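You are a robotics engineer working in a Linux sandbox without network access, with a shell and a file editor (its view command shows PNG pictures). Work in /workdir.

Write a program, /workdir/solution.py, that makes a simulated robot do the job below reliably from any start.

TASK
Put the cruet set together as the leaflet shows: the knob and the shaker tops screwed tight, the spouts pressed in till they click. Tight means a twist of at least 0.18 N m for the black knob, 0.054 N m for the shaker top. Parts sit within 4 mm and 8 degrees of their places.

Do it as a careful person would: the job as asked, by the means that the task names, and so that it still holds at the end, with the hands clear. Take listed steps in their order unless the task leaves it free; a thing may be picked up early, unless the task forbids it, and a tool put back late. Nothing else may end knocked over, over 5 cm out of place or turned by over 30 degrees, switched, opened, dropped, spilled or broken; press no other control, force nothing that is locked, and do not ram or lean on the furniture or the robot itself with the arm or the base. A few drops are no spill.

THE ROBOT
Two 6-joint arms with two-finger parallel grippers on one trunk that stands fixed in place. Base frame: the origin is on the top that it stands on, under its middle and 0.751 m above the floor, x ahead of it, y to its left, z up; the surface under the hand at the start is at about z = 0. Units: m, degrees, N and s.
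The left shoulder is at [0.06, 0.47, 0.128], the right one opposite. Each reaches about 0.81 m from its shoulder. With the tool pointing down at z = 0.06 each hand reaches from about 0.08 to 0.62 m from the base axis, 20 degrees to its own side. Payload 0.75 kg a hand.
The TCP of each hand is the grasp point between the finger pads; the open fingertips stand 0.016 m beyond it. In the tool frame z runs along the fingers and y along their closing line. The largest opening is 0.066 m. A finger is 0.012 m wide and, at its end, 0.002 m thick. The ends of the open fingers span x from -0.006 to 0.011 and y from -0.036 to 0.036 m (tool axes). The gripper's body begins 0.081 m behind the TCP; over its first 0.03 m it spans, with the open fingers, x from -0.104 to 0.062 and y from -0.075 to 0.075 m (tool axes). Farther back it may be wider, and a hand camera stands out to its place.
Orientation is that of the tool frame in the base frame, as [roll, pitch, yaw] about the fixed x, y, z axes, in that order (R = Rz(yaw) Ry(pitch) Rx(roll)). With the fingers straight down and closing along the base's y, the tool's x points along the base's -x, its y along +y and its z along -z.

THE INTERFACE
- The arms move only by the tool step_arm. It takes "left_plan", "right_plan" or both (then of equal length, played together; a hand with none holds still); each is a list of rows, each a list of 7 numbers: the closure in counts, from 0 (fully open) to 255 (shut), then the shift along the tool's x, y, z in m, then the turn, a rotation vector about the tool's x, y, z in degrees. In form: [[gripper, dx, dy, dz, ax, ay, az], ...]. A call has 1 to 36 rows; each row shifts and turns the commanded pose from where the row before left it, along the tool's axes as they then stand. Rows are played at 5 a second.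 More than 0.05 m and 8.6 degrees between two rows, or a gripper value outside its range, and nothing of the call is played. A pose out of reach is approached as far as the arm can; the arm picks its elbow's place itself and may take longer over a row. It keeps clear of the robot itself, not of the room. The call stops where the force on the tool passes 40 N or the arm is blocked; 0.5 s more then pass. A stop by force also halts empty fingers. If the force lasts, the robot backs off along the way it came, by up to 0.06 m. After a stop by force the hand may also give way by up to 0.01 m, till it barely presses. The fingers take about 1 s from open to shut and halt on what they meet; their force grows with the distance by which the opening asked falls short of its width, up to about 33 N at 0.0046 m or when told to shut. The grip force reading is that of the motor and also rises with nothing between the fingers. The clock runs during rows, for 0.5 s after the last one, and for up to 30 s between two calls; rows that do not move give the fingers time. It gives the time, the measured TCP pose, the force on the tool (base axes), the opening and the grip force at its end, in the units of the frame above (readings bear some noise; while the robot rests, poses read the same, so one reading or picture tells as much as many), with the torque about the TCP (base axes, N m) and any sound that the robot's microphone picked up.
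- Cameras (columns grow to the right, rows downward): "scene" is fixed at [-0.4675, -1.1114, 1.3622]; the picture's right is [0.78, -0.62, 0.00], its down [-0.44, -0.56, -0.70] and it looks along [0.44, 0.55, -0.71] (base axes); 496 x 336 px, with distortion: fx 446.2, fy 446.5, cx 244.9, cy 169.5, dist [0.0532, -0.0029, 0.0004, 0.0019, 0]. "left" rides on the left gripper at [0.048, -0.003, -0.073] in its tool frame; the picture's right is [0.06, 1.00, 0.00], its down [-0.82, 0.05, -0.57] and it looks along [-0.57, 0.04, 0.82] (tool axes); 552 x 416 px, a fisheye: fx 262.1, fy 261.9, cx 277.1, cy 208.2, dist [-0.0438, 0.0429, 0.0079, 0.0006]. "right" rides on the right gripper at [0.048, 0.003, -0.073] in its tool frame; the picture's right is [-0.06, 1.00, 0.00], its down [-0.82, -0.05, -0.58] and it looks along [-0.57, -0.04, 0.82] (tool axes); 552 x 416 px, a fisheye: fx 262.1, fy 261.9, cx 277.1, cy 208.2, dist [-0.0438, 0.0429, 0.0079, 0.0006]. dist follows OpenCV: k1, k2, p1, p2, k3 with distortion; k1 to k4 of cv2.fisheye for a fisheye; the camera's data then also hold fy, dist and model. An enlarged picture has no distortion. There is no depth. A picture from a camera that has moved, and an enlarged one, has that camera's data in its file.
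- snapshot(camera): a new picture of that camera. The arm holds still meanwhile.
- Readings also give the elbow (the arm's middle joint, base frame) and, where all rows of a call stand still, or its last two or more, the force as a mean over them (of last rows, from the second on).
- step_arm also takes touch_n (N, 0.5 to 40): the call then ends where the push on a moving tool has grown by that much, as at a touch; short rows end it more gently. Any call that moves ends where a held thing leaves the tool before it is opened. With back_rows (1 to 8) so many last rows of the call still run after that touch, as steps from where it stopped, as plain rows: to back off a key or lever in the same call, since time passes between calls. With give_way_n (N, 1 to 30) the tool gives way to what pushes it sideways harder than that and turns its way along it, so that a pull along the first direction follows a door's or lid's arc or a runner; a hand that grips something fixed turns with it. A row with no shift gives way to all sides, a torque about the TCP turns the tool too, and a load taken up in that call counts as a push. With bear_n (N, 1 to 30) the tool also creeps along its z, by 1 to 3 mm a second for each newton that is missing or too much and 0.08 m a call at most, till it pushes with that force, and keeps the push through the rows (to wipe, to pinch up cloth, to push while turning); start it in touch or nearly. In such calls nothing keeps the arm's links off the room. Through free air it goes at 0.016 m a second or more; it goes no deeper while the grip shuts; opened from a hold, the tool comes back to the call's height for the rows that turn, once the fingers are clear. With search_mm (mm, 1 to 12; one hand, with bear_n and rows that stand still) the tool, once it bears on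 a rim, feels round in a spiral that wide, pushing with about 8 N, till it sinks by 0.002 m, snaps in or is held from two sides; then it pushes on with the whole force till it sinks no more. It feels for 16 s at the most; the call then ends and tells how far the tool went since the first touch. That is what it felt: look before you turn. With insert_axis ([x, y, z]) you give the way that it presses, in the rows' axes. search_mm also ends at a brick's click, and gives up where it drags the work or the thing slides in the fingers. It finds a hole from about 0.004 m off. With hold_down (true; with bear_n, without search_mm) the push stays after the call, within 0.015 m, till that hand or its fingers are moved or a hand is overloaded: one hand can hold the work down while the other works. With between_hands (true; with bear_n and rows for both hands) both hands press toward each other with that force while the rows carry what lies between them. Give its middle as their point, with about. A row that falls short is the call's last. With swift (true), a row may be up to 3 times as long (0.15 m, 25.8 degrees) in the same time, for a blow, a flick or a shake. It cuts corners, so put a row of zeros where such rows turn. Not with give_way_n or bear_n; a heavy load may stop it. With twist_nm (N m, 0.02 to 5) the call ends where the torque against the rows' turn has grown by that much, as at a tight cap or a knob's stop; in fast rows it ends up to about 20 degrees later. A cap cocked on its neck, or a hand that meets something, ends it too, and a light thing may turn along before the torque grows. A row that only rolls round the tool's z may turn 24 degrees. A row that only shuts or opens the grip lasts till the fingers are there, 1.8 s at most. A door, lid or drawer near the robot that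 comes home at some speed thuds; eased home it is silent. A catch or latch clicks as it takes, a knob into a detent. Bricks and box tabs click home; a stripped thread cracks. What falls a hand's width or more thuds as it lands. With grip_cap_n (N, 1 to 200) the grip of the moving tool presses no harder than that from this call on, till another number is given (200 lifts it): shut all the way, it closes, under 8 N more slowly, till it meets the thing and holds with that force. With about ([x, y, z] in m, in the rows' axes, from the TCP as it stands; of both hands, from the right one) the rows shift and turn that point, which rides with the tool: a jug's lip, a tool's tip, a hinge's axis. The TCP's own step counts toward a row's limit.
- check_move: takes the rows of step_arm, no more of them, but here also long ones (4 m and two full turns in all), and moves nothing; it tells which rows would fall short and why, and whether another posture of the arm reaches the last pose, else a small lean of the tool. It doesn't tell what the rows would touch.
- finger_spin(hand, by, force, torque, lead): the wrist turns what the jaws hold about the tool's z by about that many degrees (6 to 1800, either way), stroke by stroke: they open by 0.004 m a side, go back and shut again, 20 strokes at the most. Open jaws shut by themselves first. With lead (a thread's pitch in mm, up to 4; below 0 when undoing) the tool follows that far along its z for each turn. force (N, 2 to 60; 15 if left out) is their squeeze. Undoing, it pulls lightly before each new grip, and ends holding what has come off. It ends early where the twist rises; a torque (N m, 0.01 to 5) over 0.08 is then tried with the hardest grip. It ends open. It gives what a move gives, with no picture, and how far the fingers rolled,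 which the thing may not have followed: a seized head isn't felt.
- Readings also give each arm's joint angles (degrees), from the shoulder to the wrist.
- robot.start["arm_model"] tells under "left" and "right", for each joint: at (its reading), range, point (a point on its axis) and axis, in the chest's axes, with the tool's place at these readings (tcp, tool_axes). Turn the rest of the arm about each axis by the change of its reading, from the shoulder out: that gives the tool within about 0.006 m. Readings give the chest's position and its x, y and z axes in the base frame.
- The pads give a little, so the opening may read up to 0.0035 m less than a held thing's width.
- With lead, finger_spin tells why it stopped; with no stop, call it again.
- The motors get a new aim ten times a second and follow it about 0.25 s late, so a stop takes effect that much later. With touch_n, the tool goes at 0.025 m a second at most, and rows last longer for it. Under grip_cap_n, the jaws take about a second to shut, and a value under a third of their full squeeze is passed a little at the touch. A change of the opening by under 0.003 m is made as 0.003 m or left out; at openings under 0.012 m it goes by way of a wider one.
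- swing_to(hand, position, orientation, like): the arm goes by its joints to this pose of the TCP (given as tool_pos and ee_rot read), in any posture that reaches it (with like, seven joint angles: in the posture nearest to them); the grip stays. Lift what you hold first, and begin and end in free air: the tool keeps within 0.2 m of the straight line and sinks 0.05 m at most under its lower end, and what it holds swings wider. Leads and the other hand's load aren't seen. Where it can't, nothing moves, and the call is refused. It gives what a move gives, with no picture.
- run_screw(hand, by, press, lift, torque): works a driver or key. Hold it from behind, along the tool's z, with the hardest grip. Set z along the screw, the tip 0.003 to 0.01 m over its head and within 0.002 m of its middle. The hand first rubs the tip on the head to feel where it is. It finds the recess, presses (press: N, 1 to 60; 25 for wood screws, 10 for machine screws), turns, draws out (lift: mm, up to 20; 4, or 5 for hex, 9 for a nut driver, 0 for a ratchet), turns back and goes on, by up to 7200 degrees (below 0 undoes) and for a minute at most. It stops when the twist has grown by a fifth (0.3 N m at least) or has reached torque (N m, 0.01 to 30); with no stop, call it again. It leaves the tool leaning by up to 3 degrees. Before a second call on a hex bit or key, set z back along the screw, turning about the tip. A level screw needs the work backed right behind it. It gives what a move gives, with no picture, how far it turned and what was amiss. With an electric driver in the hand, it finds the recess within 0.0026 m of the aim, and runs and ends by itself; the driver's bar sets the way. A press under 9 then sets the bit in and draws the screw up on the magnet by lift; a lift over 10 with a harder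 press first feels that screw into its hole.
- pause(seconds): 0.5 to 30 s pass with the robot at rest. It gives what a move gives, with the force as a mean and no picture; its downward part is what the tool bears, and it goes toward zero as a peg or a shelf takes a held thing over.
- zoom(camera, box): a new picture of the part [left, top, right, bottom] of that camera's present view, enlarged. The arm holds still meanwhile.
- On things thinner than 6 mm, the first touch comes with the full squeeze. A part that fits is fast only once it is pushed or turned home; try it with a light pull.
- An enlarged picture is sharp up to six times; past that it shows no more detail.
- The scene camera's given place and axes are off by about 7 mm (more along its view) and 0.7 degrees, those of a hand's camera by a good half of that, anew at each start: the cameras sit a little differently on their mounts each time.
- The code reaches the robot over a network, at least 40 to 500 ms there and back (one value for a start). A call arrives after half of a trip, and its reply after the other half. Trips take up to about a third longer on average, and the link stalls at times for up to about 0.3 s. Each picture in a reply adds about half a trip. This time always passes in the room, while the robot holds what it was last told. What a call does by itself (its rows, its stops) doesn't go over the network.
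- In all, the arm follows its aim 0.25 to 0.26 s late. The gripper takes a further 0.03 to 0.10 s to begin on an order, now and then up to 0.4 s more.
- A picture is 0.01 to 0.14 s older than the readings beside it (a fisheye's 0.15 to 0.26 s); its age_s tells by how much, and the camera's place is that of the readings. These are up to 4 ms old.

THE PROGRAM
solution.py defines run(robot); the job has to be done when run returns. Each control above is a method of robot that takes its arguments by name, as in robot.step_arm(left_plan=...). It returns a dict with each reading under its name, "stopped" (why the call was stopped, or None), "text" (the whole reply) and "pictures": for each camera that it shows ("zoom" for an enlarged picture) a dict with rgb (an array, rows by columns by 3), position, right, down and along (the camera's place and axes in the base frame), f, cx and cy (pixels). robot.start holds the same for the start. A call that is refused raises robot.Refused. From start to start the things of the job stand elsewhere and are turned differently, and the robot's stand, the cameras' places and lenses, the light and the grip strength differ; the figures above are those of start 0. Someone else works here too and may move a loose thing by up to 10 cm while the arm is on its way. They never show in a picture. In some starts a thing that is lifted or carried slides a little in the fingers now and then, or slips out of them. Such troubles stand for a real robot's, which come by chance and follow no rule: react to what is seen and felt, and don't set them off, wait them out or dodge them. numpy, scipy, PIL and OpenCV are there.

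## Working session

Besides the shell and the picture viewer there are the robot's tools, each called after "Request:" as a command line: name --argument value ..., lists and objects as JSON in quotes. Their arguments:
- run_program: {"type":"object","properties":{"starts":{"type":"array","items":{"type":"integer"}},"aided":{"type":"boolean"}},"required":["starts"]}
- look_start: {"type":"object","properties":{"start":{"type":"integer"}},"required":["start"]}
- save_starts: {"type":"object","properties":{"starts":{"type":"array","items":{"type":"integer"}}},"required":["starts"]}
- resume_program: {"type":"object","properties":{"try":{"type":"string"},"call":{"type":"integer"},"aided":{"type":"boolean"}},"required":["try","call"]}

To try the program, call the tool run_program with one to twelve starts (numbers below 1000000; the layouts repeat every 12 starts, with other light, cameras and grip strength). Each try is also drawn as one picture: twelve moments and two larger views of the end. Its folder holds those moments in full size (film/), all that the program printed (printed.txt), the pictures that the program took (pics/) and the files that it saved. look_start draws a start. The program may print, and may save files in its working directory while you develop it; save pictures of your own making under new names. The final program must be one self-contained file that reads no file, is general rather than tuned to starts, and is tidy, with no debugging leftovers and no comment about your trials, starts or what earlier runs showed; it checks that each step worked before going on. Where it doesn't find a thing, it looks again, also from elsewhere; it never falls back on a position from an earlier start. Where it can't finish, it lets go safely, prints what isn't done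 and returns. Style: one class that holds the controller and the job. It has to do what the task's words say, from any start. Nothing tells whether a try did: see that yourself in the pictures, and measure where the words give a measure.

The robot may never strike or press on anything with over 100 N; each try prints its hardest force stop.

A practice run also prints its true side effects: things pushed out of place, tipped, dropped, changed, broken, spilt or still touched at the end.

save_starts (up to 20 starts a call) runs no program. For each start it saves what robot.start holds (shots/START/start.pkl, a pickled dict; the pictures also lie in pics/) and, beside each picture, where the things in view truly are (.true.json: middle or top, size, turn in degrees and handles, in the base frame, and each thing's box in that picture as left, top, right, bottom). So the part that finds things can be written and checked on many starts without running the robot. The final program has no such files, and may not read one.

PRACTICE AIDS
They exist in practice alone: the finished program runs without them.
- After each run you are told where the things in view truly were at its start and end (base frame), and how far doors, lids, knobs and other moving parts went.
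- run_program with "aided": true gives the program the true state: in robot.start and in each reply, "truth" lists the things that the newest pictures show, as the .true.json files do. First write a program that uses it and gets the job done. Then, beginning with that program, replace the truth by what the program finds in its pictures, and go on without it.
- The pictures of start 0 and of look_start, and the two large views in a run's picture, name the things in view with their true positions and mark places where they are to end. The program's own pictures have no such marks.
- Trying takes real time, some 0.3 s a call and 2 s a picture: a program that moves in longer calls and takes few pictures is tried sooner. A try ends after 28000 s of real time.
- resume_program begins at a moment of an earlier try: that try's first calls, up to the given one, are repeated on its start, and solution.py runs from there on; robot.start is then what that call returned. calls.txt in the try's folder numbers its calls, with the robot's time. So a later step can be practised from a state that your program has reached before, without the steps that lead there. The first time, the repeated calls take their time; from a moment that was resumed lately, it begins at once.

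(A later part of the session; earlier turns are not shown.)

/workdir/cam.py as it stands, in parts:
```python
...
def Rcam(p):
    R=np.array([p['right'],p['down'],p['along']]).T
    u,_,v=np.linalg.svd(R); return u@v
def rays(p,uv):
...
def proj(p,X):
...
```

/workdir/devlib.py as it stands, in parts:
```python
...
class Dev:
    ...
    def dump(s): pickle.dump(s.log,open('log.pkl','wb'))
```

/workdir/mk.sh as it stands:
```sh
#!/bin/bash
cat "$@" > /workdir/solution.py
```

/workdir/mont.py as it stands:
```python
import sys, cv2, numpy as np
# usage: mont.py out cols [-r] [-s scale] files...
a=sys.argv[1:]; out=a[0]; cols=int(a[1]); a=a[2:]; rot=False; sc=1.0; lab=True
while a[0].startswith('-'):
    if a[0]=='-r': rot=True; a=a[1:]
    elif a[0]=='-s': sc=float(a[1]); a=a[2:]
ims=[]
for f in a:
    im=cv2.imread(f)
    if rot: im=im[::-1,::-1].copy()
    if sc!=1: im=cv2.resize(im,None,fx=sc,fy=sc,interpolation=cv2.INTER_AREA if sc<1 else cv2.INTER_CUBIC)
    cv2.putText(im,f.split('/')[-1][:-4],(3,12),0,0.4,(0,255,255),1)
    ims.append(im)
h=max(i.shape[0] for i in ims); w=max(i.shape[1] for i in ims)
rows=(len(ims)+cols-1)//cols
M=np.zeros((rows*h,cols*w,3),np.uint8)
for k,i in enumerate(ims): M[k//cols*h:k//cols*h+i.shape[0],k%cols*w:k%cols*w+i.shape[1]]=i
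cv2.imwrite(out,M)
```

```bash
cd /workdir; cat > kin.py <<'E'
import numpy as np
from scipy.spatial.transform import Rotation as Rot
JI=[0,1,3,4,5,6]
def Rz(t): c,s=np.cos(t),np.sin(t); return np.array([[c,-s,0],[s,c,0],[0,0,1.]])
def Ry(t): c,s=np.cos(t),np.sin(t); return np.array([[c,0,s],[0,1.,0],[-s,0,c]])
SG={'left':np.array([-1,1,1,-1,1,-1.]),'right':np.ones(6)}
BASE={'left':np.array([.06,.47,.1279]),'right':np.array([.06,-.47,.1279])}
def fk(h,q,full=False):
    # q in unsigned convention (rad)
    R=Rz(q[0]); A=[R[:,2],R[:,1]]; p=BASE[h]; P=[p,p]
    R=R@Ry(q[1]); p=p+R@[.05955,0,.3]; A.append(R[:,1]); P.append(p)
    R=R@Ry(q[2]); p=p+R@[0,0,.3]; A.append(R[:,2]); P.append(p)
    R=R@Rz(q[3]); A.append(R[:,1]); P.append(p)
    R=R@Ry(q[4]); A.append(R[:,2]); P.append(p)
    R=R@Rz(q[5]); p=p+R@[0,0,.1997]
    return (p,R,np.array(A),np.array(P)) if full else (p,R)
def jac(h,q):
    p,R,A,P=fk(h,q,True); return p,R,np.vstack([np.cross(A,p-P).T,A.T])
def qread(h,r):
    q=np.radians(np.array(r[h+'_joint angles'])[JI])*SG[h]
    return q
E
cat > fitq.py <<'E'
import pickle,sys
from kin import *
from cam import *
from scipy.optimize import least_squares
np.set_printoptions(precision=2,suppress=True,linewidth=170)
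run=sys.argv[1]
log=pickle.load(open(f'runs/{run}/log.pkl','rb')); L=[l for l in log[1:] if l[1]!='scene' and l[2].get('model')=='fisheye']
R,C,X,obs,inl=pickle.load(open(f'runs/{run}/sfm.pkl','rb'))
cnt=np.bincount(obs[inl,0].astype(int),minlength=len(L))
mount={}
Q=[qread(l[1],l[3]) for l in L]
for h in('left','right'):
    m=[];t=[]
    for l,q in zip(L,Q):
        if l[1]!=h: continue
        p,Rt=fk(h,q); m.append(Rt.T@Rcam(l[2])); t.append(Rt.T@(l[2]['position']-p))
        if len(m)<3: print((p-l[3][h+'_tool_pos'])*1e3, Rot.from_matrix(Rt.T@Rot.from_euler('xyz',l[3][h+'_ee_rot'],degrees=True).as_matrix()).as_rotvec(degrees=True))
    mount[h]=(np.mean(t,0),Rot.from_matrix(m).mean().as_matrix()); print(h,mount[h][0]*1e3,np.std(t,0)*1e3)
# refine q from camera pose
for i,l in enumerate(L):
    h=l[1]; q0=Q[i].copy()
    def f(q):
        p,Rt=fk(h,q); return np.r_[(p+Rt@mount[h][0]-l[2]['position'])/1e-4,Rot.from_matrix((Rt@mount[h][1]).T@Rcam(l[2])).as_rotvec()/3e-4,(q-q0)/1e-3]
    Q[i]=least_squares(f,q0).x
def torques(h,q):
    p,Rt,A,P=fk(h,q,True)
    ms=[(0.8,(P[0]+P[2])/2+0,2),(0.7,(P[2]+P[3])/2,3),(0.5,P[3],5),(0.8,p+Rt@[-0.01,0,-0.10],6)]
    return np.array([sum(m*A[j]@np.cross(c-P[j],[0,0,-9.81]) for m,c,k in ms if j<k) for j in range(6)])
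TQ=np.array([torques(l[1],q) for l,q in zip(L,Q)])
D=np.array([np.sign(Q[i]-Q[i-1]) for i in range(len(L))])
def model(x,i,use):
    h=L[i][1]; k=int(h=='right'); y=x[7+30*k:7+30*(k+1)]
    dq=y[:6]+use[0]*y[12:18]*TQ[i]+use[1]*y[18:24]*np.tanh(TQ[i]/0.05)+use[2]*y[24:30]*D[i]
    p,Rt=fk(h,Q[i]+np.radians(dq))
    return p+Rt@(mount[h][0]+y[6:9]*1e-3),Rt@mount[h][1]@Rot.from_rotvec(np.radians(y[9:12])).as_matrix(),dq
def errs(x,use):
    G=Rot.from_rotvec(np.radians(x[:3])).as_matrix(); E=[]
    for i in range(len(L)):
        c,Rc,_=model(x,i,use)
        E.append(np.r_[(G@C[i]*(1+x[6]/100)+x[3:6]*1e-3-c)*1e3,Rot.from_matrix(G@R[i]@Rc.T).as_rotvec(degrees=True)])
    return np.array(E)
W=np.minimum(1,np.sqrt(cnt/150))[:,None]*np.array([1,1,1,4,4,4])
for use in [(0,0,0),(1,0,0),(1,1,0),(1,1,1)]:
    pw=np.r_[np.zeros(7),np.tile(np.r_[[.5]*6,[.25]*3,[2.5]*3,[1]*18],2)]
    s=least_squares(lambda x:np.r_[(errs(x,use)*W).ravel(),x*pw*.5],np.zeros(67),loss='soft_l1')
    E=errs(s.x,use); print(use,'rms',np.sqrt((E**2)[cnt>100].mean(0)),'G',s.x[:7])
    for k in(0,1): print(s.x[7+30*k:37+30*k].reshape(5,6))
G=Rot.from_rotvec(np.radians(s.x[:3])).as_matrix(); x=s.x
pickle.dump((G@R,(C@G.T)*(1+x[6]/100)+x[3:6]*1e-3,(X@G.T)*(1+x[6]/100)+x[3:6]*1e-3),open(f'runs/{run}/world.pkl','wb'))
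if len(sys.argv)>2:
  for i,l in enumerate(L):
    h=l[1];k=int(h=='right'); y=x[7+30*k:37+30*k]
    def f(q):
        p,Rt=fk(h,q); return np.r_[(p+Rt@(mount[h][0]+y[6:9]*1e-3)-(G@C[i]*(1+x[6]/100)+x[3:6]*1e-3))*1e3,Rot.from_matrix(G@R[i]@(Rt@mount[h][1]@Rot.from_rotvec(np.radians(y[9:12])).as_matrix()).T).as_rotvec(degrees=True)*4]
    q=least_squares(f,Q[i]).x
    print(i,cnt[i],np.degrees(q-Q[i]),TQ[i][1:],D[i].astype(int))
E
time python3 fitq.py 007_start0 v
```

```text
[ 0.11  0.36 -0.09] [-0.02 -0.09 -0.04]
[-0.11  0.46 -0.1 ] [ 0.05 -0.09 -0.03]
left [ 48.32  -2.73 -74.25] [0.24 0.25 0.31]
[-0.18 -0.02 -0.5 ] [-0.01 -0.09  0.05]
[-0.44 -0.04 -0.38] [-0.06 -0.16  0.1 ]
right [ 47.62   2.52 -72.51] [0.23 0.25 0.26]
(0, 0, 0) rms [0.58 0.39 0.52 0.11 0.08 0.09] G [-1.59  0.92 -0.35 -4.57 -8.93  6.71 -0.4 ]
[[  0.41  -0.59   0.19  -1.27   0.73  -1.96]
 [-11.13  -0.52  10.91   0.24  -0.    -0.08]
 [  0.     0.    -0.    -0.    -0.    -0.  ]
 [ -0.     0.     0.     0.    -0.    -0.  ]
 [ -0.    -0.    -0.    -0.    -0.     0.  ]]
[[-0.46 -0.76 -0.09  0.61  1.44  0.63]
 [-0.17  4.31 -6.53 -0.33 -0.03 -0.03]
 [ 0.    0.    0.    0.    0.    0.  ]
 [ 0.    0.    0.    0.    0.    0.  ]
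 [ 0.    0.    0.    0.    0.    0.  ]]
(1, 0, 0) rms [0.57 0.41 0.52 0.1  0.07 0.09] G [-1.54  0.93 -0.32 -4.7  -8.6   6.8  -0.4 ]
[[  0.41  -0.88  -0.09  -1.26   0.81  -1.98]
 [-11.11  -0.54  10.95   0.26   0.01  -0.07]
 [ -0.     0.03   0.07  -0.    -0.32  -0.08]
 [  0.     0.    -0.     0.    -0.     0.  ]
 [ -0.     0.     0.     0.     0.     0.  ]]
[[-0.45 -0.67  0.25  0.65  1.39  0.62]
 [-0.22  4.33 -6.49 -0.35 -0.03 -0.03]
 [-0.   -0.01 -0.07  0.18  0.22 -0.01]
 [ 0.    0.    0.    0.    0.    0.  ]
 [ 0.    0.    0.    0.    0.    0.  ]]
(1, 1, 0) rms [0.56 0.41 0.52 0.1  0.07 0.09] G [-1.53  0.93 -0.32 -4.79 -8.59  6.87 -0.4 ]
[[  0.39  -0.73  -0.03  -1.26   0.94  -1.99]
 [-11.06  -0.5   11.     0.27   0.02  -0.06]
 [  0.     0.03   0.06  -0.15  -0.07  -0.04]
 [  0.    -0.18  -0.01   0.04  -0.17  -0.83]
 [ -0.     0.     0.    -0.     0.     0.  ]]
[[-0.44 -0.54  0.22  0.65  1.36  0.62]
 [-0.07  4.32 -6.49 -0.29 -0.04 -0.03]
 [-0.   -0.01 -0.07  0.45  0.2   0.  ]
 [ 0.   -0.13  0.05 -0.12 -0.02  0.  ]
 [ 0.    0.    0.    0.    0.    0.  ]]
(1, 1, 1) rms [0.55 0.42 0.48 0.09 0.07 0.08] G [-1.54  0.94 -0.31 -4.84 -8.62  7.1  -0.41]
[[  0.4   -0.72  -0.15  -1.28   0.99  -1.99]
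 [-11.04  -0.47  10.97   0.28   0.03  -0.06]
 [  0.     0.03   0.09  -0.01  -0.26  -0.03]
 [ -0.    -0.18  -0.04   0.01  -0.2   -0.61]
 [  0.     0.    -0.02   0.03  -0.04  -0.02]]
[[-0.43 -0.52  0.2   0.64  1.37  0.6 ]
 [ 0.01  4.33 -6.64 -0.25 -0.03 -0.03]
 [ 0.   -0.02 -0.07  0.34  0.11 -0.01]
 [ 0.   -0.13  0.05 -0.14 -0.04 -0.11]
 [-0.02  0.01 -0.02 -0.04 -0.03 -0.03]]
0 328 [ 0.27 -0.7   0.31 -1.14  0.76 -1.93] [ 9.88  4.45 -0.06  0.04 -0.  ] [-1  1 -1  1  1 -1]
1 280 [ 0.27 -0.71  0.36 -1.12  0.68 -2.18] [ 8.67  5.24 -0.01  0.39  0.  ] [-1 -1  1  1 -1  1]
2 248 [ 0.24 -1.25  1.36 -1.12  0.23 -1.97] [10.2   4.26  0.04  0.06  0.  ] [ 1  1 -1 -1  1  1]
3 273 [ 0.28 -0.43 -0.14 -1.17  0.99 -1.92] [10.25  4.25  0.    0.09  0.  ] [-1  1 -1  1  1 -1]
4 285 [ 0.26 -0.57  0.03 -1.15  0.92 -1.95] [10.27  4.28  0.    0.09  0.  ] [-1 -1  1 -1 -1  1]
5 127 [ 0.36 -0.6   0.08 -1.27  0.96 -2.11] [9.3  4.83 0.26 0.1  0.  ] [ 1 -1  1 -1 -1  1]
6 83 [ 0.36 -0.64  0.05 -1.18  1.2  -2.09] [10.05  4.6   0.05 -0.03  0.  ] [-1  1 -1  1  1  1]
7 276 [ 0.46 -0.61  0.16 -1.27  0.84 -1.95] [ 9.92  4.93 -0.08  0.07  0.  ] [-1 -1  1  1 -1 -1]
8 234 [ 0.36 -1.8   2.64 -1.16 -0.45 -1.85] [10.96  4.53 -0.05  0.1   0.  ] [-1  1 -1 -1  1  1]
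9 160 [ 0.4  -0.56  0.18 -1.28  0.79 -2.  ] [10.24  5.06  0.16  0.22  0.  ] [ 1 -1  1 -1 -1  1]
10 102 [ 0.41 -0.67  0.33 -1.2   0.78 -2.06] [10.19  4.9   0.06  0.04  0.  ] [-1  1  1  1  1  1]
11 269 [ 0.39 -0.84  0.66 -1.11  0.54 -2.16] [ 9.44  5.07 -0.41  0.21 -0.  ] [-1 -1  1  1 -1 -1]
12 315 [ 0.49 -0.55  0.14 -1.41  0.72 -1.91] [10.93  4.61 -0.01  0.12  0.  ] [ 1  1 -1 -1  1  1]
13 212 [ 0.42 -0.46 -0.31 -1.4   1.11 -2.02] [10.69  4.75  0.13  0.1   0.  ] [ 1 -1  1 -1 -1  1]
14 121 [ 0.47 -1.73  2.4  -1.32 -0.22 -2.  ] [11.06  4.5   0.05  0.01  0.  ] [-1  1 -1  1  1  1]
15 274 [ 0.45 -0.79  0.38 -1.39  0.6  -1.98] [ 9.62  5.21 -0.25  0.34 -0.  ] [-1 -1  1  1 -1 -1]
16 212 [ 0.62 -0.61  0.08 -1.39  0.65 -1.89] [ 6.84  4.91 -0.05  0.12  0.  ] [-1 -1  1 -1  1  1]
17 77 [ 0.6  -0.61  0.03 -1.37  0.9  -2.02] [5.7  4.64 0.35 0.07 0.01] [ 1 -1  1 -1 -1  1]
18 42 [ 0.5  -0.85  0.22 -1.19  1.02 -2.28] [6.49 4.64 0.06 0.05 0.  ] [-1  1 -1  1  1  1]
19 138 [ 0.43 -0.72  0.34 -1.3   0.47 -1.89] [ 6.48  4.85 -0.11  0.11 -0.  ] [ 1 -1 -1  1  1 -1]
20 323 [ 0.4  -0.63  0.1  -1.35  0.89 -2.07] [ 8.88  4.97 -0.05  0.11  0.  ] [-1  1 -1 -1  1  1]
21 113 [ 0.46 -0.67  0.17 -1.27  0.83 -2.12] [7.81 4.81 0.22 0.17 0.  ] [ 1 -1  1 -1 -1  1]
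22 75 [ 0.37 -0.63  0.24 -1.23  0.85 -2.19] [8.26 4.86 0.06 0.02 0.  ] [-1  1 -1  1  1  1]
23 287 [ 0.48 -0.81  0.25 -1.35  0.82 -1.96] [ 7.92  4.94 -0.22  0.19 -0.  ] [-1 -1  1  1 -1 -1]
24 361 [-0.46 -0.97  0.39  0.68  1.06  0.73] [10.11  4.23  0.06  0.03 -0.  ] [ 1  1 -1 -1  1  1]
25 156 [-0.5  -0.87  0.05  0.79  1.2   0.55] [ 9.54  4.78  0.01  0.09 -0.  ] [ 1 -1  1 -1 -1 -1]
26 178 [-0.46 -2.51  3.31  0.82 -0.4   0.69] [10.12  4.2  -0.02  0.09 -0.  ] [-1  1 -1  1  1 -1]
27 272 [-0.44 -1.65  1.6   0.82  0.54  0.89] [10.28  4.16  0.28 -0.04 -0.01] [ 1  1  1 -1  1  1]
28 195 [-0.5  -0.79 -0.09  0.64  1.35  0.58] [ 5.14  4.81  0.03 -0.03 -0.  ] [-1 -1  1  1 -1 -1]
29 111 [-0.49 -0.76 -0.15  0.77  1.36  0.47] [ 5.1   4.92 -0.08  0.14  0.01] [-1 -1  1  1 -1 -1]
30 91 [-0.56 -0.8  -0.08  1.05  1.28  0.5 ] [ 5.63  4.78 -0.11 -0.01  0.01] [ 1  1 -1 -1  1 -1]
31 156 [-0.6  -0.76 -0.14  0.68  1.4   0.47] [ 5.21  4.79  0.12 -0.06 -0.01] [ 1 -1 -1 -1  1  1]
32 176 [-0.39 -0.73 -0.09  0.55  1.32  0.7 ] [ 7.35  4.85  0.02 -0.   -0.  ] [-1  1 -1  1 -1 -1]
33 262 [-0.32 -0.79 -0.02  0.6   1.3   0.82] [ 6.74  5.01 -0.1   0.16  0.  ] [-1 -1  1  1 -1 -1]
34 96 [-0.35 -0.79 -0.02  0.7   1.37  0.64] [ 7.18  4.81 -0.11 -0.04  0.01] [ 1  1  1 -1  1 -1]
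35 103 [-0.36 -0.74 -0.03  0.52  1.38  0.75] [ 7.4   4.78  0.05 -0.05 -0.01] [ 1  1 -1 -1 -1  1]
36 96 [-0.34 -0.69 -0.18  0.39  1.53  0.69] [ 6.17  4.71  0.   -0.   -0.  ] [-1 -1  1 -1 -1 -1]
37 202 [-0.2  -0.84 -0.03  0.4   1.21  0.97] [ 4.63  5.07 -0.32  0.23  0.01] [-1 -1  1  1 -1 -1]
38 45 [-0.49 -0.79  0.19  0.75  1.22  0.48] [ 6.06  4.65 -0.1  -0.08  0.01] [ 1  1 -1 -1  1 -1]
39 85 [-0.26 -0.84  0.03  0.33  1.41  0.8 ] [ 5.58  4.81  0.21  0.04 -0.01] [ 1 -1  1 -1 -1  1]
40 174 [-0.26 -0.53 -0.33  0.44  1.45  0.84] [ 2.86  4.84  0.02  0.01 -0.  ] [ 1 -1  1  1  1 -1]
41 143 [-0.65 -0.34 -0.63  0.75  1.78  0.47] [ 1.35  5.04 -0.22  0.18  0.01] [-1 -1  1  1 -1 -1]
42 114 [-0.8  -0.62 -0.12  0.8   1.28  0.19] [ 2.54  4.84 -0.1  -0.02  0.01] [ 1  1 -1 -1  1 -1]
43 112 [-0.53 -0.61 -0.3   0.54  1.59  0.56] [ 2.26  4.82  0.06 -0.03 -0.  ] [ 1 -1  1 -1  1  1]
44 158 [-0.41 -0.77 -0.06  0.52  1.4   0.68] [ 4.61  4.75  0.03 -0.01 -0.  ] [-1  1 -1  1 -1 -1]
45 158 [-0.52 -0.71 -0.16  0.7   1.44  0.45] [ 3.94  4.88 -0.12  0.09  0.01] [-1 -1  1  1 -1 -1]
46 122 [-0.45 -0.95  0.26  0.81  1.08  0.67] [ 5.18  4.83 -0.1  -0.02  0.01] [ 1  1 -1 -1  1 -1]
47 109 [-0.61 -1.    0.05  0.75  1.32  0.15] [ 4.97  4.67  0.35 -0.04 -0.  ] [ 1 -1  1 -1 -1  1]
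real	0m23.132s
user	0m29.675s
sys	0m0.170s
```

```bash
cd /workdir; cat > cal1.py <<'E'
import pickle,sys,time,cv2
from kin import *
from cam import *
from scipy.optimize import least_squares
np.set_printoptions(precision=2,suppress=True,linewidth=170)
MOUNT={'left':(np.array([.04832,-.00273,-.07425]),None),'right':(np.array([.04762,.00252,-.07251]),None)}
def load(run):
    log=pickle.load(open(f'runs/{run}/log.pkl','rb')); L=[l for l in log[1:] if l[1]!='scene' and l[2].get('model')=='fisheye']
    V=[]
    mount={}
    for h in('left','right'):
        m=[];t=[]
        for l in L:
            if l[1]!=h: continue
            Rt=Rot.from_euler('xyz',l[3][h+'_ee_rot'],degrees=True).as_matrix(); m.append(Rt.T@Rcam(l[2])); t.append(Rt.T@(l[2]['position']-l[3][h+'_tool_pos']))
        mount[h]=(np.mean(t,0),Rot.from_matrix(m).mean().as_matrix())
        print(h,np.round(mount[h][0]*1e3,2),np.round(Rot.from_matrix(mount[h][1]).as_rotvec(degrees=True)*100)/100)
    for l in L:
        h=l[1]; q0=qread(h,l[3])
        def f(q):
            p,Rt=fk(h,q); return np.r_[(p+Rt@mount[h][0]-l[2]['position'])/1e-4,Rot.from_matrix((Rt@mount[h][1]).T@Rcam(l[2])).as_rotvec()/3e-4,(q-q0)/1e-3]
        V.append(dict(h=h,q=least_squares(f,q0).x,p=l[2]))
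    return V,mount
def feats(p):
    g=cv2.cvtColor(p['rgb'],cv2.COLOR_RGB2GRAY); g=(np.sqrt(g/255.)*255).astype(np.uint8)
    k,d=cv2.SIFT_create(1500,contrastThreshold=0.015,enable_precise_upscale=True).detectAndCompute(g,None)
    d=np.sqrt(d/(d.sum(1,keepdims=True)+1e-9)); uv=np.array([a.pt for a in k])
    b=rays(p,uv); ok=b[:,2]>0.35
    return uv[ok],b[ok],d[ok]
def pose(v,x,mount):
    y=x[:12] if v['h']=='left' else x[12:]
    p,R=fk(v['h'],v['q']+y[:6]); m=mount[v['h']]
    return p+R@(m[0]+y[6:9]),R@m[1]@Rot.from_rotvec(y[9:12]).as_matrix()
def calib(V,mount):
    F=[v.setdefault('f',None) or v.update(f=feats(v['p'])) or v['f'] for v in V]
    P=[pose(v,np.zeros(24),mount) for v in V]; M=[]
    for i in range(len(V)):
        for j in range(i):
            s=F[i][2]@F[j][2].T; b=s.argmax(1); a=np.arange(len(b))
            top=s[a,b]; mut=s.argmax(0)[b]==a; s[a,b]=0
            ok=mut&((1-top)<0.6*(1-s.max(1)))&(np.linalg.norm(F[i][0]-F[j][0][b],axis=1)>6)
            a,b=a[ok],b[ok]
            if len(a)<12 or np.linalg.norm(P[i][0]-P[j][0])<0.03: continue
            x1=F[i][1][a];x2=F[j][1][b]
            E,m=cv2.findEssentialMat(x1[:,:2]/x1[:,2:],x2[:,:2]/x2[:,2:],np.eye(3),cv2.RANSAC,0.999,0.005)
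            if m is None or m.sum()<12: continue
            m=m.ravel()>0
            M.append(np.c_[np.full(m.sum(),i),np.full(m.sum(),j),x1[m],x2[m]])
    M=np.vstack(M); I=M[:,0].astype(int);Jx=M[:,1].astype(int)
    sig=np.tile(np.r_[np.radians([1.5]*6),[.008]*3,np.radians([.35]*3)],2)
    def epi(x):
        P=[pose(v,x,mount) for v in V]; C=np.array([p[0] for p in P]);R=np.array([p[1] for p in P])
        a=np.einsum('nij,nj->ni',R[I],M[:,2:5]);b=np.einsum('nij,nj->ni',R[Jx],M[:,5:8]);t=C[Jx]-C[I]
        na=np.cross(t,a);nb=np.cross(t,b)
        return (na*b).sum(1)/np.sqrt((na**2).sum(1)+(nb**2).sum(1))
    x=np.zeros(24)
    for sc in [.1,.05,.03,.015,.008,.004,.002,.002,.0015,.0015,.0015]:
        e=epi(x); Jm=np.array([(epi(x+sig*1e-4*np.eye(24)[k])-e)/1e-4 for k in range(24)]).T
        w=1/(1+(e/sc)**2)**2/(sc*2)**2
        H=Jm.T@(Jm*w[:,None])+np.eye(24)
        x=x-sig*np.linalg.solve(H,Jm.T@(w*e)+x/sig)
    cross=np.array([V[i]['h']!=V[j]['h'] for i,j in zip(I,Jx)])
    print('n',len(e),'inl',(abs(e)<.003).mean().round(2),'cross',(cross&(abs(e)<.003)).sum(),'med px',np.median(abs(e))*262)
    return x,np.linalg.inv(H)*np.outer(sig,sig)
def show(x):
    for y in(x[:12],x[12:]): print('   ',np.degrees(y[:6]),y[6:9]*1e3,np.degrees(y[9:]))
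if __name__=='__main__':
    V,mount=load(sys.argv[1]); t=time.time()
    x0,cov=calib(V,mount); show(x0); print(time.time()-t)
    pickle.dump((x0,mount,[pose(v,x0,mount) for v in V]),open(f'runs/{sys.argv[1]}/cal.pkl','wb'))
    rng=np.random.default_rng(0)
    for k in range(4):
        idx=list(rng.choice(24,9,replace=False))+list(24+rng.choice(24,9,replace=False)); t=time.time()
        x,cov=calib([V[i] for i in idx],mount); print(time.time()-t)
        for h,pts in(('left',[(.3,0,.1),(.25,.25,.02)]),('right',[(.3,0,.1),(.35,-.3,.02)])):
            for p in pts:
                q=least_squares(lambda q:np.r_[fk(h,q)[0]-p,(fk(h,q)[1]-np.diag([-1,1,-1])).ravel()],[0,0,1.5,0,1.5,0]).x
                s=slice(0,6) if h=='left' else slice(12,18)
                Jq=jac(h,q)[2][:3]
                print('    ',h,(fk(h,q+x[s])[0]-fk(h,q+x0[s])[0])*1e3,'sd',np.sqrt(np.diag(Jq@cov[s,s]@Jq.T))*1e3,end=';')
            print()
E
python3 cal1.py 007_start0
```

```text
left [ 48.41  -2.72 -74.25] [-28.08 -26.42  83.62]
right [ 47.67   2.52 -72.42] [-26.9  -28.51  90.19]
n 32158 inl 0.88 cross 9896 med px 0.2676234731883838
    [ 0.65 -0.13 -0.06 -1.6   0.81 -2.01] [-10.73  -0.54  10.72] [ 0.15  0.06 -0.09]
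    [-0.42 -0.33 -0.05  0.54  1.09  0.57] [-0.47  3.94 -5.63] [-0.26  0.01  0.04]
94.95780038833618
n 3636 inl 0.89 cross 1114 med px 0.21153856818921019
13.07304334640503
     left [-0.7   0.68  2.31] sd [0.33 0.32 0.82];     left [-0.97  0.83  0.98] sd [0.31 0.38 0.45];
     right [-0.95  0.36  1.36] sd [0.36 0.19 0.87];     right [0.14 0.83 1.02] sd [0.28 0.26 0.57];
n 2959 inl 0.87 cross 540 med px 0.22925649217262872
14.564801692962646
     left [0.53 1.28 2.43] sd [0.49 0.29 0.87];     left [0.37 0.24 1.59] sd [0.35 0.33 0.51];
     right [-2.    0.49  1.74] sd [0.6  0.47 0.88];     right [-1.71  0.45  0.75] sd [0.52 0.56 0.58];
n 3164 inl 0.87 cross 640 med px 0.21514298440000887
14.929574012756348
     left [-0.15  0.49  3.29] sd [0.38 0.25 0.8 ];     left [-0.31  0.42  1.58] sd [0.22 0.28 0.46];
     right [-1.31  0.09  1.23] sd [0.55 0.4  1.  ];     right [-1.07  0.21  0.62] sd [0.55 0.48 0.67];
n 5496 inl 0.9 cross 2051 med px 0.23650174160423615
12.412836790084839
     left [-0.09 -0.04 -1.73] sd [0.28 0.23 0.45];     left [-0.37  0.34 -1.05] sd [0.18 0.25 0.26];
     right [ 0.32 -0.32  1.03] sd [0.35 0.21 0.58];     right [-0.03 -0.34  0.58] sd [0.29 0.21 0.37];
```

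```bash
cd /workdir; cat >> kin.py <<'E'
LO=np.radians([-175,-104,17,-175,-105,-175]); HI=np.radians([175,70,178,175,126,175])
def ik(h,p,R):
    w=np.asarray(p)-.1997*R[:,2]-BASE[h]; q1=np.arctan2(w[1],w[0]); r=np.hypot(w[0],w[1]); d=np.hypot(r,w[2])
    a=np.hypot(.05955,.3); off=np.arctan2(.05955,.3)
    c=(d*d-a*a-.09)/(2*a*.3)
    if abs(c)>1: return None
    e=np.arccos(c); q2=np.arctan2(r,w[2])-np.arctan2(.3*np.sin(e),a+.3*c)-off; q3=e+off
    M=(Rz(q1)@Ry(q2+q3)).T@R
    q=np.array([q1,q2,q3,np.arctan2(M[1,2],M[0,2]),np.arccos(np.clip(M[2,2],-1,1)),np.arctan2(M[2,1],-M[2,0])])
    return q if (q>LO).all() and (q<HI).all() else None
E
cat > dev2.py <<'E'
import pickle,time,sys,cv2
def RR(rpy): return Rot.from_euler('xyz',rpy,degrees=True).as_matrix()
def rv(v): return Rot.from_rotvec(np.radians(v)).as_matrix()
DOWN=np.diag([-1.,1,-1])
def tool(yaw=0,pitch=0,spin=0): return rv([0,0,yaw])@rv([0,-pitch,0])@DOWN@rv([0,0,spin])
class Dev:
    def __init__(s,robot,cal):
        s.robot=robot; s.r=robot.start; s.log=[('start',robot.start)]; s.ml=[]
        x,s.mount,_=pickle.load(open(cal,'rb')); s.x={'left':x[:12],'right':x[12:]}
        s.g={'left':0,'right':0}; s.qc={}
        for h in s.g:
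            s.qc[h]=s.qm(h); p,R=fk(h,s.qc[h])
            s.call('swing_to',hand=h,position=p.tolist(),orientation=Rot.from_matrix(R).as_euler('xyz',degrees=True).tolist())
    def qfit(s,h,p,R,sr):
        q=q0=qread(h,s.r)
        for _ in range(3):
            p1,R1,Jq=jac(h,q); W=np.r_[[1/3e-5]*3,[1/sr]*3]
            A=np.vstack([Jq*W[:,None],np.eye(6)/5e-4]); b=np.r_[np.r_[p-p1,Rot.from_matrix(R@R1.T).as_rotvec()]*W,(q0-q)/5e-4]
            q=q+np.linalg.lstsq(A,b,rcond=None)[0]
        return q
    def qm(s,h): return s.qfit(h,np.array(s.r[h+'_tool_pos']),RR(s.r[h+'_ee_rot']),5e-4)
    def true(s,h): return fk(h,s.qm(h)+s.x[h][:6])
    def call(s,name,**k):
        r=getattr(s.robot,name)(**k)
        if 'left_tool_pos' in r: s.r=r
        return r
    def play(s,h,qs,hold=1,**k):
        rows=[]; p0,R0=fk(h,s.qc[h])
        for q in qs:
            p,R=fk(h,q); rows.append([s.g[h],*(R0.T@(p-p0)).tolist(),*Rot.from_matrix(R0.T@R).as_rotvec(degrees=True).tolist()]); p0,R0=p,R
        rows+=[[s.g[h],0,0,0,0,0,0]]*hold
        for i in range(0,len(rows),36):
            r=s.call('step_arm',**{h+'_plan':rows[i:i+36]},**k)
            if r['stopped'] or 'out of reach' in r['text']: print('STOP',r['text'])
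        s.ml.append((h,s.qc[h].copy(),np.array(qs),s.qm(h),s.r[h+'_ft_force']))
        s.qc[h]=qs[-1]; return r
    def goq(s,h,q1,v=0.04,**k):
        q0=s.qc[h]
        for n in range(1,200):
            P=[fk(h,q0+(q1-q0)*i/n) for i in range(n+1)]
            if all(np.linalg.norm(a[0]-b[0])<v and Rot.from_matrix(a[1].T@b[1]).magnitude()<np.radians(8.4) for a,b in zip(P,P[1:])): break
        return s.play(h,[q0+(q1-q0)*i/n for i in range(1,n+1)],**k)
    def go(s,h,p,R,**k):
        q=ik(h,p,R)
        if q is None: print('unreachable',h,p); return None
        return s.goq(h,q-s.x[h][:6],**k)
    def line(s,h,p,R=None,v=0.03,**k):
        p0,R0=fk(h,s.qc[h]+s.x[h][:6]); p=np.array(p,float); R=R0 if R is None else R
        d=Rot.from_matrix(R0.T@R).as_rotvec(); n=max(1,int(np.ceil(np.linalg.norm(p-p0)/v)),int(np.ceil(np.degrees(np.linalg.norm(d))/8)))
        qs=[ik(h,p0+(p-p0)*i/n,R0@Rot.from_rotvec(d*i/n).as_matrix()) for i in range(1,n+1)]
        if any(q is None for q in qs): print('unreachable line',h,p); return None
        return s.play(h,[q-s.x[h][:6] for q in qs],**k)
    def grip(s,h,g,**k):
        s.g[h]=g; return s.call('step_arm',**{h+'_plan':[[g,0,0,0,0,0,0]]*2},**k)
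    def campose(s,h,q):
        y=s.x[h]; p,R=fk(h,q+y[:6]); m=s.mount[h]
        return p+R@(m[0]+y[6:9]),R@m[1]@Rot.from_rotvec(y[9:12]).as_matrix()
    def keep(s,h,p,tag):
        m=s.mount[h]; R=Rcam(p)@m[1].T; q=s.qfit(h,p['position']-R@m[0],R,5e-5)
        p['C'],p['R']=s.campose(h,q); p['q']=q; p['tools']={k:s.true(k) for k in s.g}
        s.log.append((tag,h,p,{k:v for k,v in s.r.items() if k!='pictures'})); return p
    def snap(s,h,tag=''): return s.keep(h,s.call('snapshot',camera=h)['pictures'][h],tag)
    def zoom(s,h,X,rad,tag=''):
        C,R=s.campose(h,s.qm(h)); f=s.robot.start['pictures'][h]; v=R.T@(np.array(X)-C); uv=proj(f,v); r=max(46,rad/np.linalg.norm(v)*262)
        box=[max(0,uv[0]-r),max(0,uv[1]-r),min(552,uv[0]+r),min(416,uv[1]+r)]
        if box[2]-box[0]<20 or box[3]-box[1]<20: print('not in view',tag); return
        return s.keep(h,s.call('zoom',camera=h,box=[float(b) for b in box])['pictures']['zoom'],tag)
    def view(s,h,X,yaw,elev,dist,off=22):
        # put X 'off' degrees toward the picture's top, looking with the given heading and depression
        R=tool(yaw,90-elev-35+off); d=rv([0,0,yaw])@rv([0,elev,0])@[1,0,0]
        C=np.array(X)-dist*d
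        return C-R@(s.mount[h][0]+s.x[h][6:9]),R
    def dump(s): pickle.dump(s.log,open('log.pkl','wb')); pickle.dump(s.ml,open('moves.pkl','wb'))
E
cat > e5.py <<'E'
def run(robot):
    import os; print(os.getcwd(), os.cpu_count(), os.path.exists('/workdir/kin.py'))
    d=Dev(robot,'/workdir/runs/007_start0/cal.pkl')
    def visit(h,X,yaw,elev,dist,targets):
        p,R=d.view(h,X,yaw,elev,dist)
        if ik(h,p,R) is None: print('skip',X,yaw,elev); return
        p0,R0=fk(h,d.qc[h]+d.x[h][:6])
        if p0[2]<0.2: d.line(h,[p0[0],p0[1],0.2])
        if p[2]<0.2:
            d.go(h,[p[0],p[1],0.2],R); d.line(h,p,R,hold=2)
        else: d.go(h,p,R,hold=2)
        d.snap(h,'v')
        for n,X,r in targets: d.zoom(h,X,r,n)
    d.line('left',[0.28,0.2,0.27])
    # gripper seen by the other hand
    d.go('right',[0.36,-0.22,0.27],tool(90,40))
    for spin in (0,-90,90):
        d.go('left',[0.30,0.14,0.23],tool(spin,0),hold=2); d.snap('right','grip')
        p,R=d.true('left'); d.zoom('right',p-R[:,2]*0.07,0.12,'gripper%d'%spin); d.zoom('right',p-R[:,2]*0.02,0.05,'fing%d'%spin)
    d.go('left',[0.25,0.36,0.28],tool(0,0))
    h='right'
    visit(h,[0.419,-0.165,0.064],60,30,0.24,[('oil',[0.419,-0.165,0.064],0.065),('salt',[0.339,-0.18,0.044],0.04),('pepper',[0.324,-0.256,0.044],0.04)])
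    visit(h,[0.437,-0.453,0.022],0,75,0.2,[('vinegar',[0.437,-0.453,0.022],0.065)])
    visit(h,[0.49,-0.246,0.018],40,50,0.25,[('pot',[0.49,-0.246,0.018],0.035)])
    visit(h,[0.27,-0.29,0.022],60,75,0.17,[('spout',[0.285,-0.339,0.022],0.03),('spout2',[0.251,-0.241,0.022],0.03),('dipper',[0.219,-0.34,0.05],0.04),('block',[0.219,-0.27,0.02],0.1)])
    visit(h,[0.13,-0.344,0.018],100,80,0.2,[('sugar',[0.12,-0.344,0.018],0.045),('dipper',[0.219,-0.34,0.05],0.04)])
    visit(h,[0.3,0.0,0.12],70,25,0.25,[('rodtop',[0.307,0.006,0.17],0.02),('stand',[0.282,0.007,0.05],0.16)])
    visit(h,[0.22,0.0,0.012],30,55,0.22,[('plate',[0.21,0.007,0.01],0.05)])
    d.line(h,[0.25,-0.3,0.28],tool(0,0))
    h='left'
    visit(h,[0.376,0.29,0.04],0,85,0.25,[('rack',[0.376,0.29,0.04],0.13),('boss',[0.40,0.29,0.055],0.02)])
    visit(h,[0.376,0.29,0.04],-60,30,0.28,[('rack',[0.376,0.29,0.04],0.13),('boss',[0.40,0.29,0.055],0.02),('stem',[0.274,0.39,0.058],0.055),('collar',[0.269,0.325,0.015],0.02),('knob',[0.269,0.26,0.027],0.025)])
    visit(h,[0.23,0.2,0.02],-60,35,0.2,[('liner',[0.257,0.211,0.037],0.035),('lid',[0.205,0.168,0.018],0.02),('top',[0.19,0.23,0.018],0.035),('knob',[0.269,0.26,0.027],0.025)])
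    visit(h,[0.23,0.27,0.02],-30,85,0.2,[('liner',[0.257,0.211,0.037],0.035),('lid',[0.205,0.168,0.018],0.02),('top',[0.19,0.23,0.018],0.035),('collar',[0.269,0.325,0.015],0.02),('stem',[0.274,0.39,0.08],0.04)])
    d.dump()
E
./mk.sh kin.py cam.py dev2.py e5.py; (sleep 45; top -bn1 | head -15 > /tmp/top.txt) > /dev/null 2>&1 &
```

```text
(no output)
```

Request:
run_program --starts '[0]'

```text
start 0: the program ran to its end; ended at 83 s after 86 calls; force stops 0; side effects: none; picture: runs/009_start0/film.png
truly, at the start (base frame, m): cruet stand middle [0.282, 0.007, 0.091], turned -92.0 degrees; holed rack middle [0.376, 0.29, 0.036], turned -90.0 degrees; wooden stem middle [0.274, 0.39, 0.058], turned -90.0 degrees; white collar middle [0.269, 0.325, 0.015], turned -90.0 degrees; oil bottle middle [0.419, -0.165, 0.064], turned 56.0 degrees; vinegar bottle middle [0.437, -0.453, 0.022], turned -177.0 degrees; salt caster middle [0.339, -0.18, 0.044], turned -75.0 degrees; pepper caster middle [0.324, -0.256, 0.044], turned 153.0 degrees; sugar caster middle [0.12, -0.344, 0.018], turned -87.0 degrees; mustard pot middle [0.49, -0.246, 0.018], turned -88.0 degrees; blue liner middle [0.257, 0.211, 0.037], turned 113.0 degrees; mustard lid middle [0.205, 0.168, 0.018], turned -93.0 degrees; mustard dipper middle [0.219, -0.34, 0.05], turned -90.0 degrees; black knob middle [0.269, 0.26, 0.027], turned -90.0 degrees; pouring spout middle [0.285, -0.339, 0.022], turned -114.0 degrees; pouring spout middle [0.251, -0.241, 0.022], turned 102.0 degrees
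truly, at the end (base frame, m): cruet stand middle [0.282, 0.007, 0.091], turned -92.0 degrees; holed rack middle [0.376, 0.29, 0.036], turned -90.0 degrees; wooden stem middle [0.274, 0.39, 0.058], turned -90.0 degrees; white collar middle [0.269, 0.325, 0.015], turned -90.0 degrees; oil bottle middle [0.419, -0.165, 0.064], turned 56.0 degrees; vinegar bottle middle [0.437, -0.453, 0.022], turned -177.0 degrees; salt caster middle [0.339, -0.18, 0.044], turned -75.0 degrees; pepper caster middle [0.324, -0.256, 0.044], turned 153.0 degrees; sugar caster middle [0.12, -0.344, 0.018], turned -87.0 degrees; mustard pot middle [0.49, -0.246, 0.018], turned -88.0 degrees; blue liner middle [0.257, 0.211, 0.037], turned 113.0 degrees; mustard lid middle [0.205, 0.168, 0.018], turned -93.0 degrees; mustard dipper middle [0.219, -0.34, 0.05], turned -90.0 degrees; black knob middle [0.269, 0.26, 0.027], turned -90.0 degrees; pouring spout middle [0.285, -0.339, 0.022], turned -114.0 degrees; pouring spout middle [0.251, -0.241, 0.022], turned 102.0 degrees
/workdir/runs/009_start0 2 True
```

```bash
cd /workdir; cat /tmp/top.txt; cat > dumplog.py <<'E'
import pickle,sys,cv2,os
run=sys.argv[1]; L=pickle.load(open(f'runs/{run}/log.pkl','rb'))
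os.makedirs(f'runs/{run}/z',exist_ok=True)
for i,l in enumerate(L):
    if i: cv2.imwrite(f'runs/{run}/z/{i:03d}_{l[0]}.png',l[2]['rgb'][:,:,::-1])
E
python3 dumplog.py 009_start0; ls runs/009_start0/z
```

```text
top - 02:10:45 up 38 min,  0 users,  load average: 0.00, 0.11, 0.17
Tasks: 83 total, 1 running, 82 sleep, 0 d-sleep, 0 stopped, 0 zombie
%Cpu(s):  0.0 us,  2.4 sy,  0.0 ni, 95.2 id,  0.0 wa,  0.0 hi,  0.0 si,  2.4 st 
MiB Mem :   3984.7 total,   3583.7 free,    343.3 used,    276.0 buff/cache     
MiB Swap:      0.0 total,      0.0 free,      0.0 used.   3641.4 avail Mem 

  PID USER      PR  NI    VIRT    RES    SHR S  %CPU  %MEM     TIME+ COMMAND
    1 root      10 -10   66604  14164  10052 S   0.0   0.3   0:07.60 process_a+
    2 root      20   0       0      0      0 S   0.0   0.0   0:00.00 kthreadd
    3 root      20   0       0      0      0 S   0.0   0.0   0:00.00 pool_work+
    4 root       0 -20       0      0      0 I   0.0   0.0   0:00.00 kworker/R+
    5 root       0 -20       0      0      0 I   0.0   0.0   0:00.00 kworker/R+
    6 root       0 -20       0      0      0 I   0.0   0.0   0:00.00 kworker/R+
    7 root       0 -20       0      0      0 I   0.0   0.0   0:00.00 kworker/R+
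    8 root       0 -20       0      0      0 I   0.0   0.0   0:00.00 kworker/R+
001_grip.png
002_gripper0.png
003_fing0.png
004_grip.png
005_gripper-90.png
006_fing-90.png
007_grip.png
008_gripper90.png
009_fing90.png
010_v.png
011_oil.png
012_salt.png
013_pepper.png
014_v.png
015_vinegar.png
016_v.png
017_pot.png
018_v.png
019_spout.png
020_spout2.png
021_dipper.png
022_block.png
023_v.png
024_sugar.png
025_dipper.png
026_v.png
027_rodtop.png
028_stand.png
029_v.png
030_plate.png
031_v.png
032_rack.png
033_boss.png
034_v.png
035_rack.png
036_boss.png
037_stem.png
038_collar.png
039_knob.png
040_v.png
041_liner.png
042_lid.png
043_top.png
044_knob.png
045_v.png
046_liner.png
047_lid.png
048_top.png
049_collar.png
050_stem.png
```

```bash
cd /workdir; cd runs/009_start0/z; python3 ../../../mont.py /workdir/v/m.png 3 -r 002* 005* 008* 003* 006* 009*
```

```text
(no output)
```

View /workdir/v/m.png

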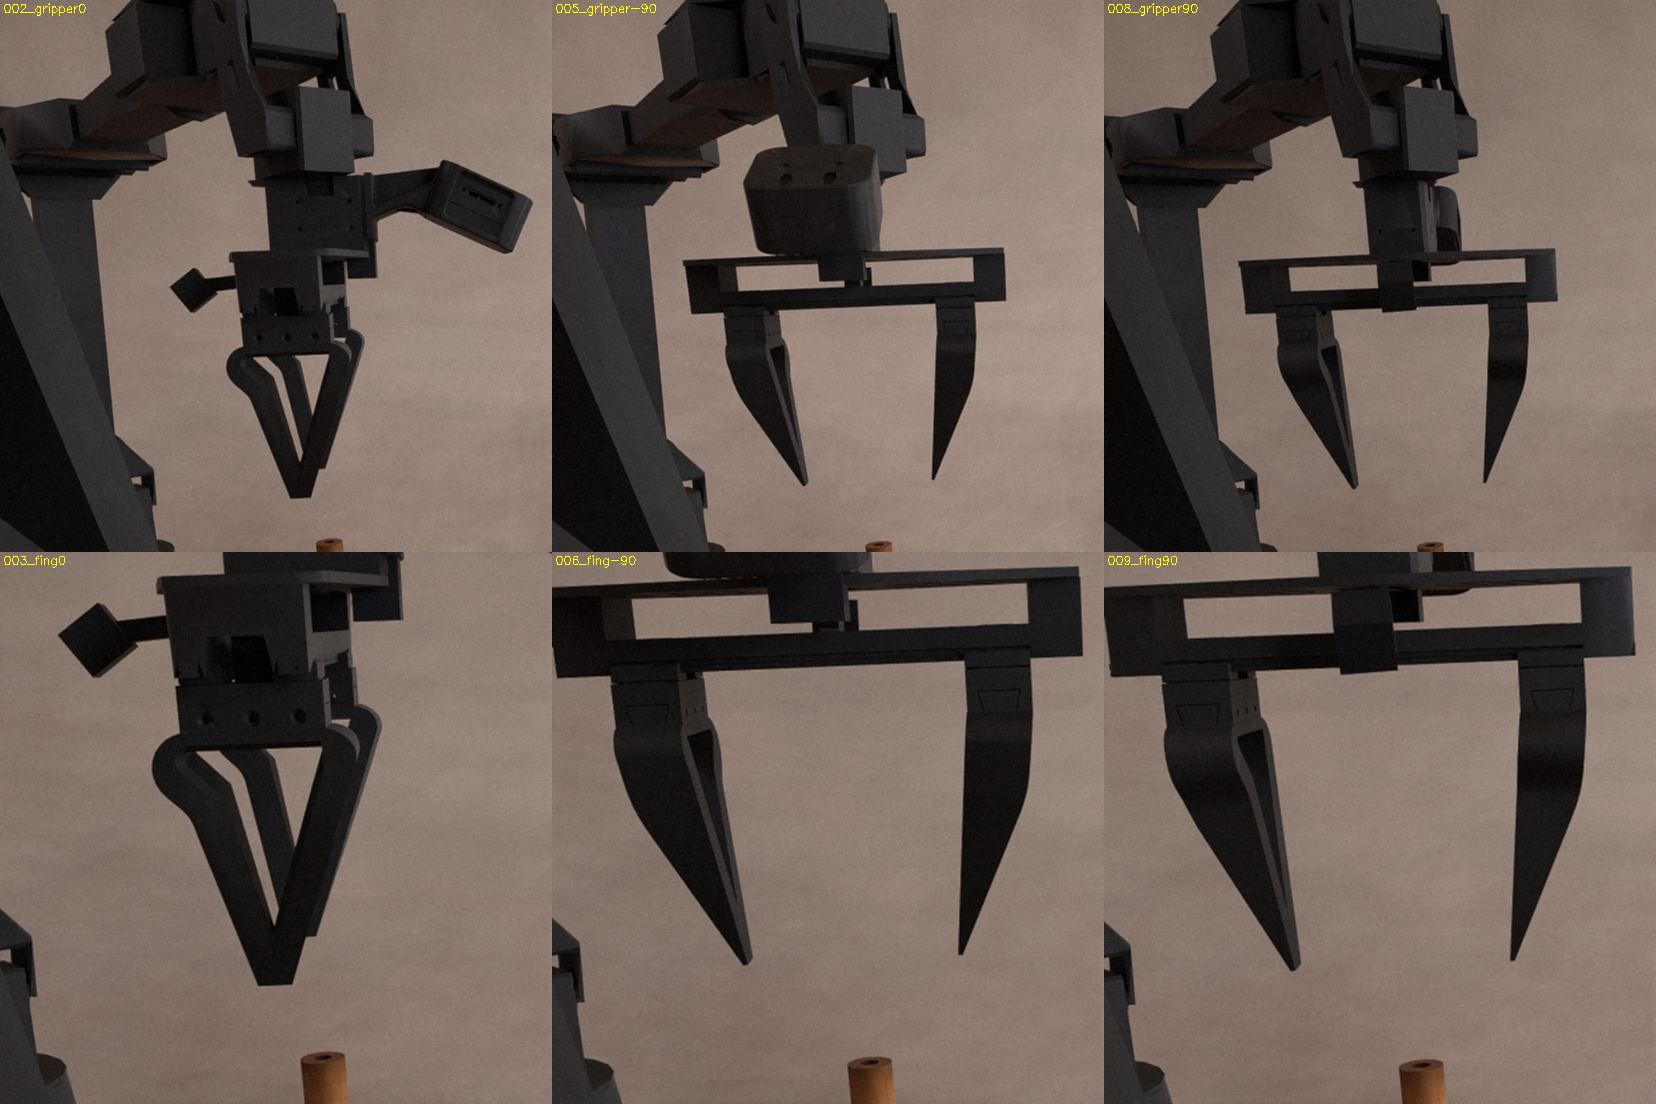

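```bash
cd /workdir; cat > rect.py <<'E'
import pickle,cv2,numpy as np
from cam import *
def ortho(p,O,U,V,ur,vr,res,grid=0.01,gain=1.0):
    u=np.arange(ur[0],ur[1],res); v=np.arange(vr[1],vr[0],-res)
    X=np.array(O)+u[None,:,None]*np.array(U)+v[:,None,None]*np.array(V)
    uv=proj(p,(X-p['C'])@p['R']).astype(np.float32)
    im=cv2.remap(p['rgb'][:,:,::-1],uv[...,0],uv[...,1],cv2.INTER_CUBIC)
    im=(255*np.clip(im/255.*gain,0,1)**0.7).astype(np.uint8)
    if grid:
        o=im.copy()
        for k in np.arange(np.ceil(ur[0]/grid),ur[1]/grid):
            x=int(round((k*grid-ur[0])/res)); cv2.line(o,(x,0),(x,len(v)),(255,255,0) if k else (0,0,255),1)
        for k in np.arange(np.ceil(vr[0]/grid),vr[1]/grid):
            y=int(round((vr[1]-k*grid)/res)); cv2.line(o,(0,y),(len(u),y),(255,255,0) if k else (0,0,255),1)
        im=cv2.addWeighted(im,.75,o,.25,0)
        for k in np.arange(np.ceil(ur[0]/grid),ur[1]/grid): cv2.putText(im,'%d'%round(k*grid*1000),(int((k*grid-ur[0])/res)-8,10),0,.3,(0,255,255),1)
        for k in np.arange(np.ceil(vr[0]/grid),vr[1]/grid): cv2.putText(im,'%d'%round(k*grid*1000),(0,int((vr[1]-k*grid)/res)+3),0,.3,(0,255,255),1)
    return im
def hcat(ims):
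    h=max(i.shape[0] for i in ims); return np.hstack([np.pad(i,((0,h-i.shape[0]),(0,2),(0,0))) for i in ims])
def vcat(ims):
    w=max(i.shape[1] for i in ims); return np.vstack([np.pad(i,((0,2),(0,w-i.shape[1]),(0,0))) for i in ims])
E
python3 - <<'E'
from rect import *
L=pickle.load(open('runs/009_start0/log.pkl','rb'))
p=L[2][2]; P,R=p['tools']['left']
a=ortho(p,P-R[:,1]*0.036,R[:,0],-R[:,2],(-.12,.075),(-.025,.17),.00027,gain=2)
p=L[8][2]; P,R=p['tools']['left']
b=ortho(p,P,R[:,1],-R[:,2],(-.09,.09),(-.025,.17),.00027,gain=2)
cv2.imwrite('v/m.png',hcat([a,b]))
E
cd runs/009_start0/z; python3 ../../../mont.py /workdir/v/m2.png 4 -r -s 0.75 011* 012* 013* 015* 017* 019* 020* 021* 022* 024* 025* 027* 028* 030* 032* 033*; python3 ../../../mont.py /workdir/v/m3.png 4 -r -s 0.75 035* 036* 037* 038* 039* 041* 042* 043* 046* 047* 048* 050*
```

```text
(no output)
```

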